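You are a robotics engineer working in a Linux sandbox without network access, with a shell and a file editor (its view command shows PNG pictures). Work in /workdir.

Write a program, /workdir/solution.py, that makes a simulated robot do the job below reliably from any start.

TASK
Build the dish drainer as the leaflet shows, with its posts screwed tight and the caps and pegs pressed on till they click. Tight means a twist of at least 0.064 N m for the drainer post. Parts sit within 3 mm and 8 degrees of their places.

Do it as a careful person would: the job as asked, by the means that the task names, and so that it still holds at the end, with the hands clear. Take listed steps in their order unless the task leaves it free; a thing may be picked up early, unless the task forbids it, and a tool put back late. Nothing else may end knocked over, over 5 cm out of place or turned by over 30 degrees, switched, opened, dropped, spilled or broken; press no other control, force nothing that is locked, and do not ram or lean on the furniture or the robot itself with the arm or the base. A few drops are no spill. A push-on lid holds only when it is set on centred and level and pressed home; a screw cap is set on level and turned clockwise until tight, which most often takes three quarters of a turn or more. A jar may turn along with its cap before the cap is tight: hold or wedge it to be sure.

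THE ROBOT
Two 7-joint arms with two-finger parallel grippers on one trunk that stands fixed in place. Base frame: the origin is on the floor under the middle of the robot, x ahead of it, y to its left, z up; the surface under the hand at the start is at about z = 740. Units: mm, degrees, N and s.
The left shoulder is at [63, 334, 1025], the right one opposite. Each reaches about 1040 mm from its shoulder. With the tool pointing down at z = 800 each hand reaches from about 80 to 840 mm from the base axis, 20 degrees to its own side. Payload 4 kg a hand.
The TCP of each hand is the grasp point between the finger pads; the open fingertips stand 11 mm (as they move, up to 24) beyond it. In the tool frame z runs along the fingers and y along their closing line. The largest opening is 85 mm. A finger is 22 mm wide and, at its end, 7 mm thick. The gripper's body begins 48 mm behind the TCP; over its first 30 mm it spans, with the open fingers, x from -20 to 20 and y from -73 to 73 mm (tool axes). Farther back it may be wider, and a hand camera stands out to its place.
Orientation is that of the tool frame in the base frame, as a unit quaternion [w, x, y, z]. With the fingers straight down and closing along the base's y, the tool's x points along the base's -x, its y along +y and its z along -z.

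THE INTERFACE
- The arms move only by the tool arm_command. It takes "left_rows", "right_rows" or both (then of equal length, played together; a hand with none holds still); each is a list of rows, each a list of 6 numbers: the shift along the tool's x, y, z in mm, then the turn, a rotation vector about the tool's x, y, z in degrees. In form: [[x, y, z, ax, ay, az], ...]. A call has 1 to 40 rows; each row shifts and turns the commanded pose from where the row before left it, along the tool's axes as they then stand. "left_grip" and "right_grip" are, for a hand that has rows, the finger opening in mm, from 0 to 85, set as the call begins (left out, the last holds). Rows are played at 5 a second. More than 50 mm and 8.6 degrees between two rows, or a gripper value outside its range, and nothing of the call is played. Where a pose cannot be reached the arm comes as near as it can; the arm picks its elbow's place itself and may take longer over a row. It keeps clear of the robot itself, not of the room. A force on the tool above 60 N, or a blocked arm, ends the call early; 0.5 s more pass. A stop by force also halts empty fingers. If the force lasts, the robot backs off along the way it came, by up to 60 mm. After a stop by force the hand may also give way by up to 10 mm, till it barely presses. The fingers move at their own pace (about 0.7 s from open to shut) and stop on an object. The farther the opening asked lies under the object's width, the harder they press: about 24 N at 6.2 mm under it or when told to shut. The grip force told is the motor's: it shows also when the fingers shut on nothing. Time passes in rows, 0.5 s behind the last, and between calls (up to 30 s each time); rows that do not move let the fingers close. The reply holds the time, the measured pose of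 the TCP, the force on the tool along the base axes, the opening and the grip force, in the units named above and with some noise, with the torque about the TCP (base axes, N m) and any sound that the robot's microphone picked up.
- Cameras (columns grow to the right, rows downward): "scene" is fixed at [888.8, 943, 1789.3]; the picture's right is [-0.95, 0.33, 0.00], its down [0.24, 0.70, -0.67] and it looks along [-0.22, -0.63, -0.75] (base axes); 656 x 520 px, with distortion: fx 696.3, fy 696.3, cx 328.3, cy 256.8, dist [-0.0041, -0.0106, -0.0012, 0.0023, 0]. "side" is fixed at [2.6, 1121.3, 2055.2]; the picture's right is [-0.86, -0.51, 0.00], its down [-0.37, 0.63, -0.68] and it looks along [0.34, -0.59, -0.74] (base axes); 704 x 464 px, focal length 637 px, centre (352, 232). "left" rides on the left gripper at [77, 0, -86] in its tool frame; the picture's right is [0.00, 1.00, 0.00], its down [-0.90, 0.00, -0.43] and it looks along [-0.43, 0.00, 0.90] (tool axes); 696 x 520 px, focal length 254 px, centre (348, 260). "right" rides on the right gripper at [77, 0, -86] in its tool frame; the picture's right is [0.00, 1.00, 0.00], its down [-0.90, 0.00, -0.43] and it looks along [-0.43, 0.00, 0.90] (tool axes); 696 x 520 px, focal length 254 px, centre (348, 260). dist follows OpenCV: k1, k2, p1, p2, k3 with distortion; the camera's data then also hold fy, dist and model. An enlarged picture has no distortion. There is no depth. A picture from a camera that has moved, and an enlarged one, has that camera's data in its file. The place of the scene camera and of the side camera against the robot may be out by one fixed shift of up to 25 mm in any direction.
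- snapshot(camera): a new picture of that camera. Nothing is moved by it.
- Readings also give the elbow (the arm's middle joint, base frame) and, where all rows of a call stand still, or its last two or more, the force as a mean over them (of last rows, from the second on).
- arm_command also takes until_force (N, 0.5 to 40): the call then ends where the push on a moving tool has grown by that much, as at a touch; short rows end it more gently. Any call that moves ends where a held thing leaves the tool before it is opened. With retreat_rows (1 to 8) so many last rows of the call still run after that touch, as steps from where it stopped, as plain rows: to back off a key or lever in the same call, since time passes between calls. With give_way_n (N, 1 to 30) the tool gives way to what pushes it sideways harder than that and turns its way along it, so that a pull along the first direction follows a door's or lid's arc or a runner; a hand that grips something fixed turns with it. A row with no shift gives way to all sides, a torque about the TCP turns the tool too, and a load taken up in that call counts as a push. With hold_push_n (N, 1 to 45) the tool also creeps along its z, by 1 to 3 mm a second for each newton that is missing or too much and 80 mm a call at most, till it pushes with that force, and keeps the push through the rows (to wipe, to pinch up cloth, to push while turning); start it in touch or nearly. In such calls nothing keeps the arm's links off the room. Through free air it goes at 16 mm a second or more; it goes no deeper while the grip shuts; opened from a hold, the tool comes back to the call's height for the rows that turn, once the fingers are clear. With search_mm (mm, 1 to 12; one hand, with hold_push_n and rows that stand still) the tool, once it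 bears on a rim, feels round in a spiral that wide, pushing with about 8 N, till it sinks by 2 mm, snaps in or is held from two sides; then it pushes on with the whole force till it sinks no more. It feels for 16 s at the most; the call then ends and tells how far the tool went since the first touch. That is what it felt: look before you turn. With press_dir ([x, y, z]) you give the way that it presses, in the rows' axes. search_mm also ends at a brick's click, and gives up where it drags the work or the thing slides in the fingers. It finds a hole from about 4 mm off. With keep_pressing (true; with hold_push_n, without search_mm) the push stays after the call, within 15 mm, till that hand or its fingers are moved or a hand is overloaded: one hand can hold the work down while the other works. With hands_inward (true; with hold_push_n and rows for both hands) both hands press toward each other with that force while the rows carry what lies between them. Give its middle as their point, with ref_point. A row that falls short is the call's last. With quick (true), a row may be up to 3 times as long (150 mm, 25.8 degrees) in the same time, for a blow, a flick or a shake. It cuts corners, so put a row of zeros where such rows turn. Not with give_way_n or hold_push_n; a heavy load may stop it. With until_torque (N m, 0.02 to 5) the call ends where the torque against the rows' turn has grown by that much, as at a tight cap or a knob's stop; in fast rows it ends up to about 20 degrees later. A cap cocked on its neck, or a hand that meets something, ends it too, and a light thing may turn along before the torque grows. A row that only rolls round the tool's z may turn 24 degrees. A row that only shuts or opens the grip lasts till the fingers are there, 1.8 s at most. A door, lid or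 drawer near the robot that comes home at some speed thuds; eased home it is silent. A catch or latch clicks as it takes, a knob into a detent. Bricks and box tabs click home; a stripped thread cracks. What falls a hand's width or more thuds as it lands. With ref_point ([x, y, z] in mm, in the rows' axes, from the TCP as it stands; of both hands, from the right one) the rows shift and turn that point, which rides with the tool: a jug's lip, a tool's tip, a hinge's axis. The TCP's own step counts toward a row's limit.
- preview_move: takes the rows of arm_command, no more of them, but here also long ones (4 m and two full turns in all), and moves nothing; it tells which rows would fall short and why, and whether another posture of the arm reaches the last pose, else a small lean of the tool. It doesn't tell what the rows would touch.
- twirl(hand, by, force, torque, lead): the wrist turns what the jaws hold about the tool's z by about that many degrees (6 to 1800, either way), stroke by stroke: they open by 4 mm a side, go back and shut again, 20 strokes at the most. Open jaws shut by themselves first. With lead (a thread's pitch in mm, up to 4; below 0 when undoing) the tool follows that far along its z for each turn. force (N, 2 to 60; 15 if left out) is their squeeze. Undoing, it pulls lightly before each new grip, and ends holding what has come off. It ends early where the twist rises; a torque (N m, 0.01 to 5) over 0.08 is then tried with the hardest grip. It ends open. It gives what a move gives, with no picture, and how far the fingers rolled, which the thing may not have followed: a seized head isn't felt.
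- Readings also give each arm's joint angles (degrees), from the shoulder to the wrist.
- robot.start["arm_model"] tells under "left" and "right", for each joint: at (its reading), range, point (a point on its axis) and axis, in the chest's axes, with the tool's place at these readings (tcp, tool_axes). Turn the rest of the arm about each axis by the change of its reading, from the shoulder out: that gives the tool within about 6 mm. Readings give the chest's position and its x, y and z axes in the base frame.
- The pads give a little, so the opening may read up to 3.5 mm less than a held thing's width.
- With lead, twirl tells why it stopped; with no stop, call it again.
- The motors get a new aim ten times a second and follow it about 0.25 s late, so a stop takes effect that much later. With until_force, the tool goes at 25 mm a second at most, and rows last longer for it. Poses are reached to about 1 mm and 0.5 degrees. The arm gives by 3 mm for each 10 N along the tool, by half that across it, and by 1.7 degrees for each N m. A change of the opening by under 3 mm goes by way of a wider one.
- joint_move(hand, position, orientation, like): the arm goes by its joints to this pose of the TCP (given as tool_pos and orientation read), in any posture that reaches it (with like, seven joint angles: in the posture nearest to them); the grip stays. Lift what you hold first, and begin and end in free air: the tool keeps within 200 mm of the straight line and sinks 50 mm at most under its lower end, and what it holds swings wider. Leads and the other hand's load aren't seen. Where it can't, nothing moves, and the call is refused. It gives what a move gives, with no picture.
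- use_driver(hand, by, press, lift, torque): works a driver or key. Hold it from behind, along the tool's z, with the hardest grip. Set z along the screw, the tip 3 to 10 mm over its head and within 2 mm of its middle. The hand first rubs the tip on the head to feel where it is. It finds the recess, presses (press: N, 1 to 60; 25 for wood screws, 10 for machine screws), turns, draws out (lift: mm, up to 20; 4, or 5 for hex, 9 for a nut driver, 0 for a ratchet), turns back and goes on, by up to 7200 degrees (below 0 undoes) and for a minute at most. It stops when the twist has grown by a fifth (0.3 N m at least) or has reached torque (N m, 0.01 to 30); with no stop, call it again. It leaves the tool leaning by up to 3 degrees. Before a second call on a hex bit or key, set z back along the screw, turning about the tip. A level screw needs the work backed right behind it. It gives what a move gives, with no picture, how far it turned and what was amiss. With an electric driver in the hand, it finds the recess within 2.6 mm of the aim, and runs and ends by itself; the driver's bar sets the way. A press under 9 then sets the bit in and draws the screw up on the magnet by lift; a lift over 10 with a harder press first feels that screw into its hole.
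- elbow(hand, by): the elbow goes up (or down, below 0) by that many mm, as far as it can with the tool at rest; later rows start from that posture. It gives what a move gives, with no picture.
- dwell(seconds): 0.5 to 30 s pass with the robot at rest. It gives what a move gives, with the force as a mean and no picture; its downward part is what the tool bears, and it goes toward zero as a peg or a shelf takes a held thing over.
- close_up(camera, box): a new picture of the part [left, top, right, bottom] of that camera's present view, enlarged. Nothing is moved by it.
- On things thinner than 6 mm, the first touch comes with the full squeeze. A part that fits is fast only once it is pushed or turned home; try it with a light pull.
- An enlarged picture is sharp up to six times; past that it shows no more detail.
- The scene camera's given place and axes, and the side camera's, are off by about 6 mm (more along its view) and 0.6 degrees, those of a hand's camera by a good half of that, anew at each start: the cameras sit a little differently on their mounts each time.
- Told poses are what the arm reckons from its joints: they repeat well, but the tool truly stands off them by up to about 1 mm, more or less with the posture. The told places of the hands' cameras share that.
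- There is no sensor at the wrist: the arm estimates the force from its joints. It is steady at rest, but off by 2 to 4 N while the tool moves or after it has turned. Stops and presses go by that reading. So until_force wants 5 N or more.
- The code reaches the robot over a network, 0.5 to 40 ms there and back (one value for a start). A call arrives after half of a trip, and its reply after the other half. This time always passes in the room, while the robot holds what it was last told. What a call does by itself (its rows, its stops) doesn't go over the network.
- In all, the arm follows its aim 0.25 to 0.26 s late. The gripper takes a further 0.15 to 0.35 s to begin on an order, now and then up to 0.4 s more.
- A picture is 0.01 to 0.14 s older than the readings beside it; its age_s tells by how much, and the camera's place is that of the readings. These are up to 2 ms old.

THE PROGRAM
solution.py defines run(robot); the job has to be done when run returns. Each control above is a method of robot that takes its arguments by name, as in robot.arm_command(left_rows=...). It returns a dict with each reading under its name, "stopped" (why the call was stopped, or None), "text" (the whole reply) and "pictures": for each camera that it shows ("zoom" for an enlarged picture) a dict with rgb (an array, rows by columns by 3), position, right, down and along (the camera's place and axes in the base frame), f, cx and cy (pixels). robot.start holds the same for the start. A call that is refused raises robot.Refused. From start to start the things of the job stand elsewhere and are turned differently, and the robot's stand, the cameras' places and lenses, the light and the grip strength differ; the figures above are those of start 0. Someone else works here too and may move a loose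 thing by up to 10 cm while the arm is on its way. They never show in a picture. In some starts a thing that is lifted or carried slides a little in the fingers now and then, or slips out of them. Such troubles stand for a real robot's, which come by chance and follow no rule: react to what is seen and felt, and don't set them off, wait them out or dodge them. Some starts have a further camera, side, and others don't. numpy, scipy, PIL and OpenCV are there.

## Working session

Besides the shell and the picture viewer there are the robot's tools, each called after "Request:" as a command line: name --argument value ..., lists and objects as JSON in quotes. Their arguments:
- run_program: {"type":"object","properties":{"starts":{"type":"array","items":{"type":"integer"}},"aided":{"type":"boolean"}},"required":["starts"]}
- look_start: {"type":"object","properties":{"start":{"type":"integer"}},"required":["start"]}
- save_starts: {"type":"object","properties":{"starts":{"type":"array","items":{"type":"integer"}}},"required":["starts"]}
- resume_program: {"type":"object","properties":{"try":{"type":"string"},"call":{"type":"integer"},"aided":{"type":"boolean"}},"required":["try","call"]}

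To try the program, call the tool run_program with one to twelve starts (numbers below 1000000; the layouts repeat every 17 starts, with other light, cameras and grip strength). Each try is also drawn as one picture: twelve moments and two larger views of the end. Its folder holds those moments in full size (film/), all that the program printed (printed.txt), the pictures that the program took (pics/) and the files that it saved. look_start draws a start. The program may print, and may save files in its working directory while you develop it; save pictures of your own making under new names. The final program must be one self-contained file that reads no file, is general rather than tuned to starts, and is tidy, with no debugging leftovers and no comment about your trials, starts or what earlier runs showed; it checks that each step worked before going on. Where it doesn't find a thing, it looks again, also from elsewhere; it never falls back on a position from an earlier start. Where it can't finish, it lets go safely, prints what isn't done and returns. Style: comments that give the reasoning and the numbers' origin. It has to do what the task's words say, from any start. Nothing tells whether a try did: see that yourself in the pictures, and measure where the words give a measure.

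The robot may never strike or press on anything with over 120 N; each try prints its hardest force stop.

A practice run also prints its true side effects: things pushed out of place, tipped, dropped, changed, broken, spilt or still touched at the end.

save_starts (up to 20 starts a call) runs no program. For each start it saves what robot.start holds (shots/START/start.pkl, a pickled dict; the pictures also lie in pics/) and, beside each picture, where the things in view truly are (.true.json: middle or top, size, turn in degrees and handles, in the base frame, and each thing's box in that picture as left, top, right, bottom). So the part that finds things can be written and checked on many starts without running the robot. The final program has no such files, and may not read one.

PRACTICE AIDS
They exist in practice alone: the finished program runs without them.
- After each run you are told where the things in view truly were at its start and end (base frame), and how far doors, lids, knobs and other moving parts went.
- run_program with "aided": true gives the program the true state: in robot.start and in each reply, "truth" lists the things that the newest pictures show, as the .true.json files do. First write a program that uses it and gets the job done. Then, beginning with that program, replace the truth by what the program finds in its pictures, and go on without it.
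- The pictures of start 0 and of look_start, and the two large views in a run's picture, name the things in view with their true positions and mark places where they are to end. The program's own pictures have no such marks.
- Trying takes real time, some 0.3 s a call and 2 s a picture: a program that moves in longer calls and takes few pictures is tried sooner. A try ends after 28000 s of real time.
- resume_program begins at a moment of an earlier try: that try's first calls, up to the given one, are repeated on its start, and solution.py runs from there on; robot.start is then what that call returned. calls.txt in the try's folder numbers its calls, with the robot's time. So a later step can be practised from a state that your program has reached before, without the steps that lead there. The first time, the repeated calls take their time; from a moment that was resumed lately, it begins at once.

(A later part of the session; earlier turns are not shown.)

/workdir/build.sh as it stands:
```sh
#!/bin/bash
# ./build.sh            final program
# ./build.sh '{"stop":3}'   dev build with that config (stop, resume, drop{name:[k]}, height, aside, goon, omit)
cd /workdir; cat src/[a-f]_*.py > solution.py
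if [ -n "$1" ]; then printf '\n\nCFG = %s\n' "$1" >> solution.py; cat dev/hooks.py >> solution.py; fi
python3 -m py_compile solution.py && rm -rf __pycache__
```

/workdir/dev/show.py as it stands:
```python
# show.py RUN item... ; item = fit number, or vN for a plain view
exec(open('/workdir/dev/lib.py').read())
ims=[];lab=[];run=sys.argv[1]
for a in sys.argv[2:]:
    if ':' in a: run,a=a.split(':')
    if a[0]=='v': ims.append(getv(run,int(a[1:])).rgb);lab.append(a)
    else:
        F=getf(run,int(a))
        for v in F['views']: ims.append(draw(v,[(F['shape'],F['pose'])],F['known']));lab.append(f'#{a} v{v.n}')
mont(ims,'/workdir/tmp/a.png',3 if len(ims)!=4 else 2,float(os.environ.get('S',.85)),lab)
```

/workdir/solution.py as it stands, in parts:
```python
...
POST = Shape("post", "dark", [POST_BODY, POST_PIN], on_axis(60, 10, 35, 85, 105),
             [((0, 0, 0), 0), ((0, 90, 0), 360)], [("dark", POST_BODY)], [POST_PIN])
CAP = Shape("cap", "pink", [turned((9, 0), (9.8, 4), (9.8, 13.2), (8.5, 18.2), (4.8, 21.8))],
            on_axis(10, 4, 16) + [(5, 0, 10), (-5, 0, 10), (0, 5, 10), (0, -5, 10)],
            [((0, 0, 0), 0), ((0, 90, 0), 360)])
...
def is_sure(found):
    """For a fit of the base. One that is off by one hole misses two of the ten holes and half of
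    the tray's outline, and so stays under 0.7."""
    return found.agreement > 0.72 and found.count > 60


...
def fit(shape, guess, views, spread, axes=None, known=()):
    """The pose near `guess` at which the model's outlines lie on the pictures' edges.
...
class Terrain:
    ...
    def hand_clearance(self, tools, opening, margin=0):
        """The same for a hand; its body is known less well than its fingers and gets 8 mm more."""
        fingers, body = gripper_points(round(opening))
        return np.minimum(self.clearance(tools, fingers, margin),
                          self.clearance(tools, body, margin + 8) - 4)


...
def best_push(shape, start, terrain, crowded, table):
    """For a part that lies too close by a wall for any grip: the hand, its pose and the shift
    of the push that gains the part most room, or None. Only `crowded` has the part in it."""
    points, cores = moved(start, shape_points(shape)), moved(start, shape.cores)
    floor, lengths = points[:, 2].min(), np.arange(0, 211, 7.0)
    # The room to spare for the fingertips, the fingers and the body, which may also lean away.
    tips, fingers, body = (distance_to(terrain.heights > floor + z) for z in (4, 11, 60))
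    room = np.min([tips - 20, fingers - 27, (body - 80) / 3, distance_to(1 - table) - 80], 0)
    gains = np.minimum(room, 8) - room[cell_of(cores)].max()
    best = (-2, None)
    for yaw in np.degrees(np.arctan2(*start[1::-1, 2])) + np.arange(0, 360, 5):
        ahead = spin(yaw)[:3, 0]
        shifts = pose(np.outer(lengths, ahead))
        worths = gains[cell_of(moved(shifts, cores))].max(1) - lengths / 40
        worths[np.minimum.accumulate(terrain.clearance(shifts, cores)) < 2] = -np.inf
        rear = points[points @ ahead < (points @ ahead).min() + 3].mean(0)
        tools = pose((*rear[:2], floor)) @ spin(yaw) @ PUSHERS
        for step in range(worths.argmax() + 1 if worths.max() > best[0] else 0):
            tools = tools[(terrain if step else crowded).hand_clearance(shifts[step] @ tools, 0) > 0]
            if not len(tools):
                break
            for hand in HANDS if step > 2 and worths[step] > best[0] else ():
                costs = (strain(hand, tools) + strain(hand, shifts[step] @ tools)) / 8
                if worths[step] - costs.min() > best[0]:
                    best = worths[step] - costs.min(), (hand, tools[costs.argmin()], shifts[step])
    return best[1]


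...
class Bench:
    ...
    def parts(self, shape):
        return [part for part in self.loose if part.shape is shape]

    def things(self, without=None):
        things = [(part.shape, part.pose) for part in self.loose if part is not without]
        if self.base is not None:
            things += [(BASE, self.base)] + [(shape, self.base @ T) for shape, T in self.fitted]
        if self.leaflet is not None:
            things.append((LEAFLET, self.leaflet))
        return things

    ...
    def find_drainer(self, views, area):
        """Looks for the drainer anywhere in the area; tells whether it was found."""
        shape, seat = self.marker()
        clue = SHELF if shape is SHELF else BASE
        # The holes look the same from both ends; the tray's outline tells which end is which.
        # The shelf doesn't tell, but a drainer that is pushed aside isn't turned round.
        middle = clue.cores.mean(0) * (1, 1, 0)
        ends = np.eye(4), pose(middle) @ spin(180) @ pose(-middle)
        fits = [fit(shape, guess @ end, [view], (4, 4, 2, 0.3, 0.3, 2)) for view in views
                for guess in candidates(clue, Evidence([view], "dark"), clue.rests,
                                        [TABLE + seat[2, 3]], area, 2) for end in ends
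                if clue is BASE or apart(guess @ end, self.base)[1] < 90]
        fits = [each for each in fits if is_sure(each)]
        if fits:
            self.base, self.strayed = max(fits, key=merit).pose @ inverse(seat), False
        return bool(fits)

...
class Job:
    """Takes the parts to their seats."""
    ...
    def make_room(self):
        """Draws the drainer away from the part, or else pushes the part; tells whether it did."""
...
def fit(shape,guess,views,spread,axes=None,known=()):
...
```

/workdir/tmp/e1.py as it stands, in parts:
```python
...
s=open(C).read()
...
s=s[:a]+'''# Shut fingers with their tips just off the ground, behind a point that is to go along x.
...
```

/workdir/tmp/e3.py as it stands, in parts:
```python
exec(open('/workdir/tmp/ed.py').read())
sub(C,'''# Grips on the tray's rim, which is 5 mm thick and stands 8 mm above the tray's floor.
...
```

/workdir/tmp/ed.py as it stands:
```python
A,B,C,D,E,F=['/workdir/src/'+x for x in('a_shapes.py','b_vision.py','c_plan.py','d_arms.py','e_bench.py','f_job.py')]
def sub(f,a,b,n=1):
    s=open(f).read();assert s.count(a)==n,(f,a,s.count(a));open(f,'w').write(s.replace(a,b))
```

Request:
resume_program --try "018_start44" --call 558

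```text
start 44: the program ran to its end; ended at 1120 s after 177 calls; force stops 0; side effects: none; picture: runs/023_start44/film.png
truly, at the start (base frame, mm): drainer base middle [614.0, -124.0, 753.0], turned -86.0 degrees; plate hoop middle [555.0, 274.0, 789.0], turned -90.0 degrees; plate hoop middle [555.0, 232.0, 789.0], turned -90.0 degrees; plate hoop middle [555.0, 190.0, 789.0], turned -90.0 degrees; plate hoop middle [555.0, 148.0, 789.0], turned -90.0 degrees; plate hoop middle [555.0, 106.0, 789.0], turned -90.0 degrees; drainer shelf middle [681.0, -541.0, 759.0], turned -23.0 degrees; cutlery cup middle [402.0, -411.0, 783.0], turned 75.0 degrees; drainer post middle [675.0, 272.0, 812.0], turned -90.0 degrees; ball cap middle [565.0, 395.0, 751.0], turned 129.0 degrees; drainer post middle [675.0, 217.0, 812.0], turned -90.0 degrees; ball cap middle [660.0, 404.0, 751.0], turned 143.0 degrees; drainer post middle [675.0, 162.0, 812.0], turned -90.0 degrees; ball cap middle [441.0, -2.0, 751.0], turned 142.0 degrees; drainer post middle [675.0, 107.0, 812.0], turned -90.0 degrees; ball cap middle [708.0, 162.0, 759.0], turned -72.0 degrees
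truly, at the end (base frame, mm): drainer base middle [580.0, -114.0, 753.0], turned -86.0 degrees; plate hoop middle [578.0, -98.0, 793.0], turned -86.0 degrees; plate hoop middle [576.0, -69.0, 793.0], turned -87.0 degrees; plate hoop middle [575.0, -38.0, 793.0], turned -87.0 degrees; plate hoop middle [573.0, -7.0, 793.0], turned -87.0 degrees; plate hoop middle [571.0, 21.0, 793.0], turned -86.0 degrees; drainer shelf middle [585.0, -203.0, 879.0], turned -86.0 degrees; cutlery cup middle [402.0, -411.0, 783.0], turned 75.0 degrees; drainer post middle [494.0, -160.0, 822.0], turned -133.0 degrees; ball cap middle [565.0, 395.0, 751.0], turned 129.0 degrees; drainer post middle [676.0, -246.0, 822.0], turned -107.0 degrees; ball cap middle [660.0, 404.0, 751.0], turned 143.0 degrees; drainer post middle [670.0, -148.0, 822.0], turned 100.0 degrees; ball cap middle [441.0, -2.0, 751.0], turned 142.0 degrees; drainer post middle [501.0, -257.0, 822.0], turned -135.0 degrees; ball cap middle [708.0, 162.0, 759.0], turned -72.0 degrees
end t 1120 real 358 calls 735
```

```bash
cd /workdir; grep -v "move/\|travel\|look \|go_and\|wind" runs/023_start44/log.txt | cut -c1-230 | head -90
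```

```text
   0    0.0 CFG {'resume': '/workdir/runs/018_start44/state0558.gz', 'stop': 10}
 558    0.0 ==== install post 8 real 1
 567  854.6   fit#1 examine post [564, 567] a0.93 n99 c [ 734.  -132.6  740.9] lean 88.7 d [ 2.   1.7 -6.1] [-1.2 -0.7  0.7]
 567  854.6   > examine True post c[ 734.  -132.6  748.4] lean 89 yaw 95 
 567  854.6   > sits install False [ 95.  -11.   88.7] 
 567  854.6   > plan None 1s
 567  854.6   > plan_pull ('left', '[501.8 -96.4 776.7] y94 t[  1. -10.]', array([-39.5,  14.4,   0. ])) 
 572  867.3 l settle/slide 2  [501.5 -96.5 807.5] y94 t[  1. -10.] F [0.3, -1.2, -0.4] w 19.1 0.0 j7 58 ey 16 j1 67 
 573  869.2 l lower/slide 7  [501.7 -96.  776.9] y94 t[  1. -10.] F [-0.5, 0.1, 0.7] w 19.1 0.1 j7 58 ey 9 j1 66 
 574  870.3 l set_fingers/slide 1 {'left_grip': 0.0} [500.6 -96.4 777. ] y94 t[  1. -10.] F [-1.4, -0.4, 0.4] w 4.8 38.7 j7 58 ey 9 j1 66 
 575  872.6 l slide/make_room 9  [465.6 -82.  777.5] y94 t[  0. -10.] F [3.7, -1.3, -0.5] w 4.4 38.8 j7 60 ey 14 j1 70 
 576  873.7 l set_fingers/slide 1 {'left_grip': 19.0} [461.9 -82.2 776.4] y94 t[  1. -10.] F [-1.0, 0.4, -1.6] w 18.9 0.0 j7 60 ey 13 j1 70 
 577  875.2 l settle/rise 5  [461.6 -82.3 822.3] y94 t[  1. -10.] F [1.7, 0.1, -1.6] w 18.9 0.0 j7 58 ey 29 j1 71 
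 587  884.6   > find_drainer False False 
 610  915.6   > find_drainer True [ 578.1 -111.4  743.5] [  0.3   0.2 -86.1] 
 616  927.0   fit#2 examine post [613, 616] a0.95 n174 c [ 734.1 -134.3  747.6] lean 89.6 d [ 0.1 -1.7 -0.8] [ 0.8  0.3 -0.3]
 616  927.0   fit#3 at_rest post [613, 616] a0.93 n172 c [ 734.1 -134.2  747. ] lean 90.0 d [0.1 0.1 0. ] [0.  0.  0.1]
 616  927.0   > examine True post c[ 734.1 -134.2  747. ] lean 90 yaw -73 
 616  927.0   > plan ('right', np.float64(19.9), '[ 448.7 -723.3  747. ] [-35.2  84.9  35.2]', '[ 729.8 -150.6  768.3] y95 t[  1. -15.]', '[21.2  5.7 80. ] [ 11.8 -89.4  11.8]', 8) 1s
 619  932.6   fit#4 take post [619] a0.99 n81 c [ 734.  -134.1  746.9] lean 89.7 d [-0.2  0.  -0.1] [-0.3 -0.  -0. ]
 620  934.4 r lower/take 6  [ 729.9 -149.9  768.5] y95 t[  1. -15.] F [1.2, 2.3, 0.0] w 21.6 0.1 j7 -69 ey -92 j1 39 
 621  935.7 r set_fingers/take 1 {'right_grip': 0.0} [ 730.3 -149.8  769. ] y95 t[  1. -15.] F [2.7, 2.8, -0.4] w 14.0 40.9 j7 -68 ey -93 j1 39 
 622  937.2 r take/take 5  [ 729.9 -150.   792.9] y95 t[  1. -15.] F [-1.5, 0.0, -0.8] w 14.0 40.1 j7 -70 ey -95 j1 39 
 628  949.8 r lower/put_down 9  [ 505.2 -667.1  769.7] y-135 t[0. 0.] F [1.0, 0.3, 0.5] w 13.6 40.8 j7 100 ey -473 j1 -24 
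 629  950.9 r set_fingers/let_go 1 {'right_grip': 28.0} [ 505.1 -667.1  768.5] y-135 t[0. 0.] F [1.2, -0.4, -0.5] w 27.6 0.0 j7 100 ey -473 j1 -24 
 630  952.4 r settle/rise 5  [ 504.6 -666.6  813.1] y-135 t[0. 0.] F [0.9, -1.7, -1.1] w 27.6 0.1 j7 100 ey -459 j1 -23 
 637  958.5   fit#5 examine post [634, 637] a0.94 n191 c [ 494.2 -678.3  747.1] lean 89.7 d [ 0.1 -0.4 -0.4] [-0.1 -0.5  0.2]
 637  958.5   fit#6 at_rest post [634, 637] a0.94 n192 c [ 494.3 -678.3  747. ] lean 90.0 d [0.1 0.  0. ] [ 0.  -0.  -0.1]
 637  958.5   > examine True post c[ 494.3 -678.3  747. ] lean 90 yaw -136 
 637  958.5   > plan ('right', np.float64(25.6), True, '[ 511.1 -661.6  768.4] y-135 t[-25.  25.]', '[21.4  0.  87.7] [   0. -125.    0.]', 20) 0s
 640  963.4   fit#7 take post [640] a0.93 n83 c [ 493.9 -678.2  747. ] lean 90.0 d [-0.5  0.2  0. ] [-0.  0.  0.]
 641  965.1 r lower/take 6  [ 511.1 -661.8  768.7] y-135 t[-25.  25.] F [0.5, -0.8, -0.4] w 34.0 0.0 j7 72 ey -346 j1 -1 
 642  966.4 r set_fingers/take 1 {'right_grip': 0.0} [ 511.2 -661.8  768.6] y-135 t[-25.  25.] F [0.5, -1.1, -0.1] w 14.0 40.9 j7 72 ey -346 j1 -1 
 643  968.0 r take/take 5  [ 511.3 -662.6  793.1] y-135 t[-25.  25.] F [1.5, 0.2, -2.5] w 14.0 40.6 j7 73 ey -346 j1 -1 
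 654  981.3   fit#8 base_in drainer [652] a0.88 n192 c [ 579.4 -113.7  751.2] lean 0.0 d [ 1.3 -2.2  0.3] [-0.  -0.   0.1]
 654  981.3   fit#9 base_in drainer [654] a0.83 n5 c [ 578.4 -114.8  751.1] lean 0.0 d [ 0.3 -3.4  0.2] [0.  0.  0.5]
 654  981.3   fit#10 base_in drainer [654] a0.85 n5 c [ 578.6 -117.3  750.9] lean 0.0 d [ 0.4 -5.9  0. ] [ 0.  -0.  -1.2]
 654  981.3   fit#11 look_at_held post [653] a0.98 n41 c [ 668.8 -146.8  859.6] lean 0.8 d [ 0.4  0.2 -0.4] [0.5 0.4 0.3]
 655  983.1 r settle/carry 3  [ 663.4 -127.1  859.8] y109 t[-52. -17.] F [-2.3, -0.4, -0.5] w 14.0 40.9 j7 -86 ey 27 j1 60 
 656  985.0 r lower/insert 7  [ 663.5 -126.8  848.7] y109 t[-52. -17.] F [0.0, -1.3, 7.2] w 14.0 40.9 j7 -87 ey 27 j1 60 
 657  987.5 r press/insert 10 {'hold_push_n': 8} [ 663.5 -126.8  848.6] y109 t[-52. -17.] F [-0.7, -1.4, 8.5] w 14.0 41.0 j7 -87 ey 27 j1 60 
 660  987.5   fit#12 base_in drainer [658] a0.87 n234 c [ 579.6 -114.   751.1] lean 0.0 d [ 0.2 -0.4  0.2] [-0.  -0.  -0.1]
 660  987.5   fit#13 base_in drainer [660] a0.61 n4 c [ 579.4 -113.9  750.9] lean 0.0 d [ 0.  -0.2  0. ] [0.  0.  0.2]
 660  987.5   fit#14 base_in drainer [660] a0.59 n4 c [ 579.3 -111.8  750.9] lean 0.0 d [-0.1  1.9 -0. ] [-0.   0.   1.6]
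 660  987.5   fit#15 look_at_held post [659] a0.85 n34 c [ 670.1 -147.1  825.5] lean 0.4 d [ 0.1 -0.1 -0.2] [ 0.3 -0.   0.2]
 660  987.5   > sits insert True [0.7 3.2 0.3] 
 661  989.2 r set_fingers/let_go 1 {'right_grip': 28.0} [ 663.5 -126.7  848.5] y109 t[-52. -17.] F [0.7, -0.8, 0.7] w 27.6 0.1 j7 -88 ey 27 j1 60 
 662  990.8 r settle/rise 5  [ 663.4 -126.5  889.2] y109 t[-52. -17.] F [0.2, -1.7, -0.8] w 27.6 0.1 j7 -85 ey 26 j1 60 
 663  991.7 r settle/rise 2  [ 663.6 -127.1  893.5] y109 t[-52. -17.] F [-0.2, -1.9, 0.4] w 27.6 0.0 j7 -85 ey 25 j1 59 
 670 1001.8 r lower/screw 9  [ 671.  -148.   871.9] y-50 t[-0. -0.] F [-0.4, 1.1, -0.1] w 27.6 0.0 j7 88 ey -358 j1 -3 
 695 1065.2 r screw/install 10  [ 670.6 -147.9  868.6] y-130 t[-0. -0.] F [-1.3, 2.4, -1.1] w 28.1 0.0 j7 13 ey -338 j1 -0 
 696 1076.4 r screw/install twirl  [ 670.3 -147.8  868.6] y-130 t[-0.  0.] F [-0.4, 0.4, -0.5] w 21.2 0.0 j7 13 ey -337 j1 0 !! fingers rolled: 1.0 | strokes: 2 | stopped: the twist at the wrist rose to the torque asked for
 697 1077.9 r settle/rise 5  [ 670.5 -147.1  913.8] y-130 t[-0.  0.] F [-2.4, 1.5, -0.4] w 21.2 0.1 j7 15 ey -331 j1 1 
 700 1077.9   fit#16 base_in drainer [698] a0.76 n200 c [ 580.1 -114.7  751. ] lean 0.0 d [ 0.5 -0.7  0.1] [-0.   0.  -0.2]
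 700 1077.9   fit#17 base_in drainer [700] a0.95 n6 c [ 579.7 -116.3  751. ] lean 0.0 d [ 0.2 -2.3  0.1] [ 0.  -0.  -0.5]
 700 1077.9   fit#18 base_in drainer [700] a0.78 n6 c [ 579.5 -113.9  750.9] lean 0.0 d [-0.   0.1 -0. ] [-0.   0.   0.5]
 700 1077.9   fit#19 confirm post [699] a0.97 n62 c [ 670.6 -148.1  823.3] lean 0.5 d [0.  0.8 1.2] [-0.4  0.3 -0.1]
 700 1077.9   > sits confirm True [0.5 1.2 0.5] 
 700 1077.9 ==== install shelf 9 real 287
 708 1088.1   fit#20 examine shelf [705, 708] a0.98 n644 c [ 681.1 -541.5  758.6] lean 4.3 d [-0.2  0.1 -1. ] [-0.1 -0.5  0. ]
 708 1088.1   fit#21 at_rest shelf [705, 708] a0.60 n396 c [ 680.4 -540.8  758.9] lean 0.2 d [-0.6  0.6 -0.1] [-0.1  0.2  0.4]
 708 1088.1   fit#22 at_rest shelf [705, 708] a0.60 n396 c [ 680.4 -540.8  758.9] lean 0.2 d [-0.6  0.6 -0.1] [-0.1  0.2  0.4]
 708 1088.1   > examine True shelf c[ 681.1 -541.5  758.6] lean 4 yaw 157 
 708 1088.1   > sits install False [ 350.4 -120.5    4.3] 
 708 1088.1   > plan ('right', np.float64(4.1), True, '[ 624.8 -517.9  782.3] y-113 t[3. 3.]', '[62.5 -0.  30.4] [-127.3  127.3    0. ]', 20) 0s
 711 1092.7   fit#23 take shelf [711] a0.99 n391 c [ 681.5 -541.4  758.7] lean 4.3 d [0.4 0.  0.1] [0. 0. 0.]
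 712 1094.7 r lower/take 7  [ 624.9 -518.   781.9] y-113 t[3. 3.] F [-1.7, 0.9, -2.5] w 22.8 0.0 j7 72 ey -525 j1 -32 
 713 1095.8 r set_fingers/take 1 {'right_grip': 0.0} [ 624.9 -518.1  781.9] y-113 t[3. 3.] F [-1.0, 0.8, -2.0] w 2.8 36.3 j7 72 ey -525 j1 -32 
 714 1097.3 r take/take 5  [ 625.1 -518.1  806. ] y-113 t[3. 3.] F [-0.2, 1.3, -2.6] w 2.8 35.9 j7 72 ey -521 j1 -32 
 724 1110.1   fit#24 base_in drainer [722] a0.84 n121 c [ 580.3 -114.9  751.3] lean 0.0 d [ 0.2 -0.2  0.4] [0. 0. 0.]
 724 1110.1   fit#25 base_in drainer [724] a0.76 n245 c [ 579.1 -114.   751.6] lean 0.0 d [-1.   0.7  0.7] [-0.  -0.   0.1]
 724 1110.1   fit#26 look_at_held shelf [723, 724] a0.98 n475 c [ 587.4 -204.   923.3] lean 0.7 d [ 0.6  0.3 -0. ] [ 0.8 -0.2 -0.2]
 725 1111.4 r settle/carry 3  [ 581.  -141.2  921. ] y-176 t[-0. -0.] F [0.1, -0.2, -4.1] w 2.8 36.3 j7 -23 ey -274 j1 13 
 726 1114.0 r lower/insert 10  [ 581.  -140.6  898. ] y-176 t[-0. -0.] F [-0.2, -0.5, 1.7] w 2.8 35.9 j7 -23 ey -272 j1 13 
 727 1116.5 r press/insert 10 {'hold_push_n': 5} [ 580.6 -141.   897.9] y-176 t[-0. -0.] F [-1.6, 0.2, 3.2] w 2.8 36.3 j7 -23 ey -272 j1 13 
 730 1116.5   fit#27 base_in drainer [728] a0.81 n128 c [ 580.1 -114.7  750.9] lean 0.0 d [-0.2  0.2  0. ] [-0. -0.  0.]
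 730 1116.5   fit#28 base_in drainer [730] a0.75 n183 c [ 579.  -113.9  751.5] lean 0.0 d [-1.3  1.   0.6] [ 0. -0. -0.]
 730 1116.5   fit#29 look_at_held shelf [729, 730] a0.98 n503 c [ 585.7 -203.6  880.2] lean 0.4 d [ 0.2 -0.2 -0.5] [-0.1 -0.3  0.1]
 730 1116.5   > sits insert True [0.3 1.2 0.4] 
 731 1118.3 r set_fingers/let_go 1 {'right_grip': 17.0} [ 580.6 -141.1  898.1] y-176 t[-0. -0.] F [-0.9, 0.1, -0.3] w 16.8 0.0 j7 -23 ey -272 j1 13 
 732 1119.8 r settle/rise 5  [ 580.6 -141.2  940.6] y-176 t[-0. -0.] F [-1.6, 1.8, -0.7] w 16.8 0.1 j7 -22 ey -275 j1 13 
 735 1119.8   fit#30 base_in drainer [733] a0.81 n117 c [ 580.2 -114.5  751.3] lean 0.0 d [0.1 0.2 0.4] [ 0.   0.  -0.1]
 735 1119.8   fit#31 base_in drainer [735] a0.70 n170 c [ 579.1 -113.9  751.4] lean 0.0 d [-1.   0.8  0.5] [-0. -0. -0.]
 735 1119.8   fit#32 confirm shelf [734, 735] a0.99 n530 c [ 585.6 -203.9  880.1] lean 0.2 d [-0.5 -0.6  0.8] [ 0.2  0.1 -0. ]
 735 1119.8   > sits confirm True [0.7 0.8 0.2] 
 735 1119.8 ==== install cap 10 real 358
 735 1119.8 PRINT end t 1120 real 358 calls 735
```

View /workdir/runs/023_start44/film.png

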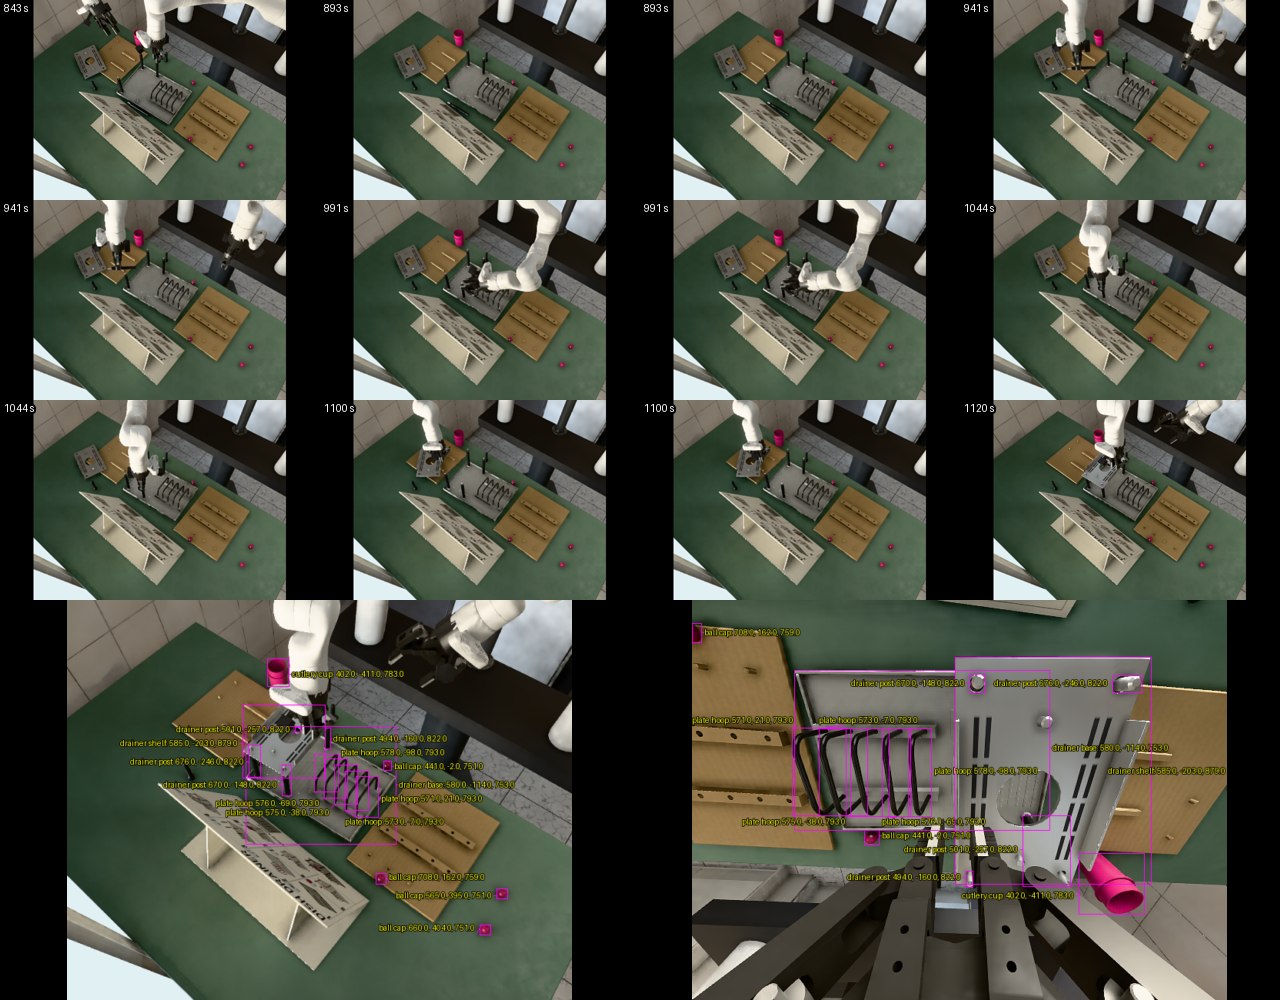

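```bash
cd /workdir; cat > tmp/e4.py <<'EOF'
exec(open('/workdir/tmp/ed.py').read())
sub(E,'''        fits = [each for each in fits if is_sure(each)]
        if fits:
            self.base, self.strayed''','''        if self.base is not None:
            fits += [fit(shape, self.base @ seat, [view], (4, 4, 2, 0.3, 0.3, 2)) for view in views]
        fits = [each for each in fits if is_sure(each)]
        if fits:
            self.base, self.strayed''')
sub(C,'''            tools = tools[(terrain if step else crowded).hand_clearance(shifts[step] @ tools, 0) > 0]
''','''            ground = terrain if step else crowded
            tools = tools[ground.hand_clearance(shifts[step] @ tools, 0) > 0]
''')
EOF
python3 tmp/e4.py; cat > dev/exp2.py <<'EOF'


def build(s):
    b,arms=s.bench,s.arms;D.skip=0
    part=b.parts(POST)[0];s.part=part
    b.loose=[p for p in b.loose if p.shape is not CAP]
    s.make_room()
    return []
Job.build=build
EOF
./build.sh '{"resume":"/workdir/runs/018_start44/state0558.gz"}'; cat dev/exp2.py >> solution.py; python3 -m py_compile solution.py; S=.62 python3 dev/show.py 023_start44 v581 v584 v587 2>&1 | tail -1; ls runs/023_start44/v | head -12
```

```text
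0564.pkl
0567.pkl
0581.pkl
0584.pkl
0587.pkl
0590.pkl
0593.pkl
0598.pkl
0602.pkl
0605.pkl
0610.pkl
0613.pkl
```

Request:
resume_program --try "018_start44" --call 558

```text
start 44: the program ran to its end; ended at 878 s after 21 calls; force stops 0; side effects: none; picture: runs/024_start44/film.png
truly, at the start (base frame, mm): drainer base middle [614.0, -124.0, 753.0], turned -86.0 degrees; plate hoop middle [555.0, 274.0, 789.0], turned -90.0 degrees; plate hoop middle [555.0, 232.0, 789.0], turned -90.0 degrees; plate hoop middle [555.0, 190.0, 789.0], turned -90.0 degrees; plate hoop middle [555.0, 148.0, 789.0], turned -90.0 degrees; plate hoop middle [555.0, 106.0, 789.0], turned -90.0 degrees; drainer shelf middle [681.0, -541.0, 759.0], turned -23.0 degrees; cutlery cup middle [402.0, -411.0, 783.0], turned 75.0 degrees; drainer post middle [675.0, 272.0, 812.0], turned -90.0 degrees; ball cap middle [565.0, 395.0, 751.0], turned 129.0 degrees; drainer post middle [675.0, 217.0, 812.0], turned -90.0 degrees; ball cap middle [660.0, 404.0, 751.0], turned 143.0 degrees; drainer post middle [675.0, 162.0, 812.0], turned -90.0 degrees; ball cap middle [441.0, -2.0, 751.0], turned 142.0 degrees; drainer post middle [675.0, 107.0, 812.0], turned -90.0 degrees; ball cap middle [708.0, 162.0, 759.0], turned -72.0 degrees
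truly, at the end (base frame, mm): drainer base middle [529.0, -111.0, 753.0], turned -86.0 degrees; plate hoop middle [528.0, -95.0, 793.0], turned -86.0 degrees; plate hoop middle [527.0, -66.0, 793.0], turned -87.0 degrees; plate hoop middle [525.0, -35.0, 793.0], turned -87.0 degrees; plate hoop middle [522.0, -4.0, 793.0], turned -87.0 degrees; plate hoop middle [521.0, 24.0, 793.0], turned -86.0 degrees; drainer shelf middle [681.0, -541.0, 759.0], turned -23.0 degrees; cutlery cup middle [402.0, -411.0, 783.0], turned 75.0 degrees; drainer post middle [444.0, -157.0, 822.0], turned -132.0 degrees; ball cap middle [565.0, 395.0, 751.0], turned 129.0 degrees; drainer post middle [626.0, -243.0, 822.0], turned -107.0 degrees; ball cap middle [660.0, 404.0, 751.0], turned 143.0 degrees; drainer post middle [734.0, -134.0, 747.0], turned -175.0 degrees; ball cap middle [402.0, 0.0, 751.0], turned 139.0 degrees; drainer post middle [450.0, -254.0, 822.0], turned -135.0 degrees; ball cap middle [708.0, 162.0, 759.0], turned -72.0 degrees
The dish drainer is built.
end t 878 real 61 calls 579
```

```bash
cd /workdir; awk 'length>100{print FILENAME": "FNR}' src/*.py; ./build.sh '{}'; timeout 300 python3 dev/mock.py ok /workdir/tmp/wall_017_start2.gz 2>&1 | tail -5; ./build.sh '{}'; rm -rf tmp/src_025; cp -r src tmp/src_025; df -h /workdir | tail -1; du -sh runs; for s in 1017 1015 1016 1031 1032 1003 1054 1000 1037 1042 1048 1025; do echo -n "$((s%17)) "; done
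```

```text
The dish drainer is built.
end t 780 real 21 calls 752
/dev/vda        252G   16G   66G  19% /
13G	runs
14 12 13 11 12 0 0 14 0 5 11 5 
```

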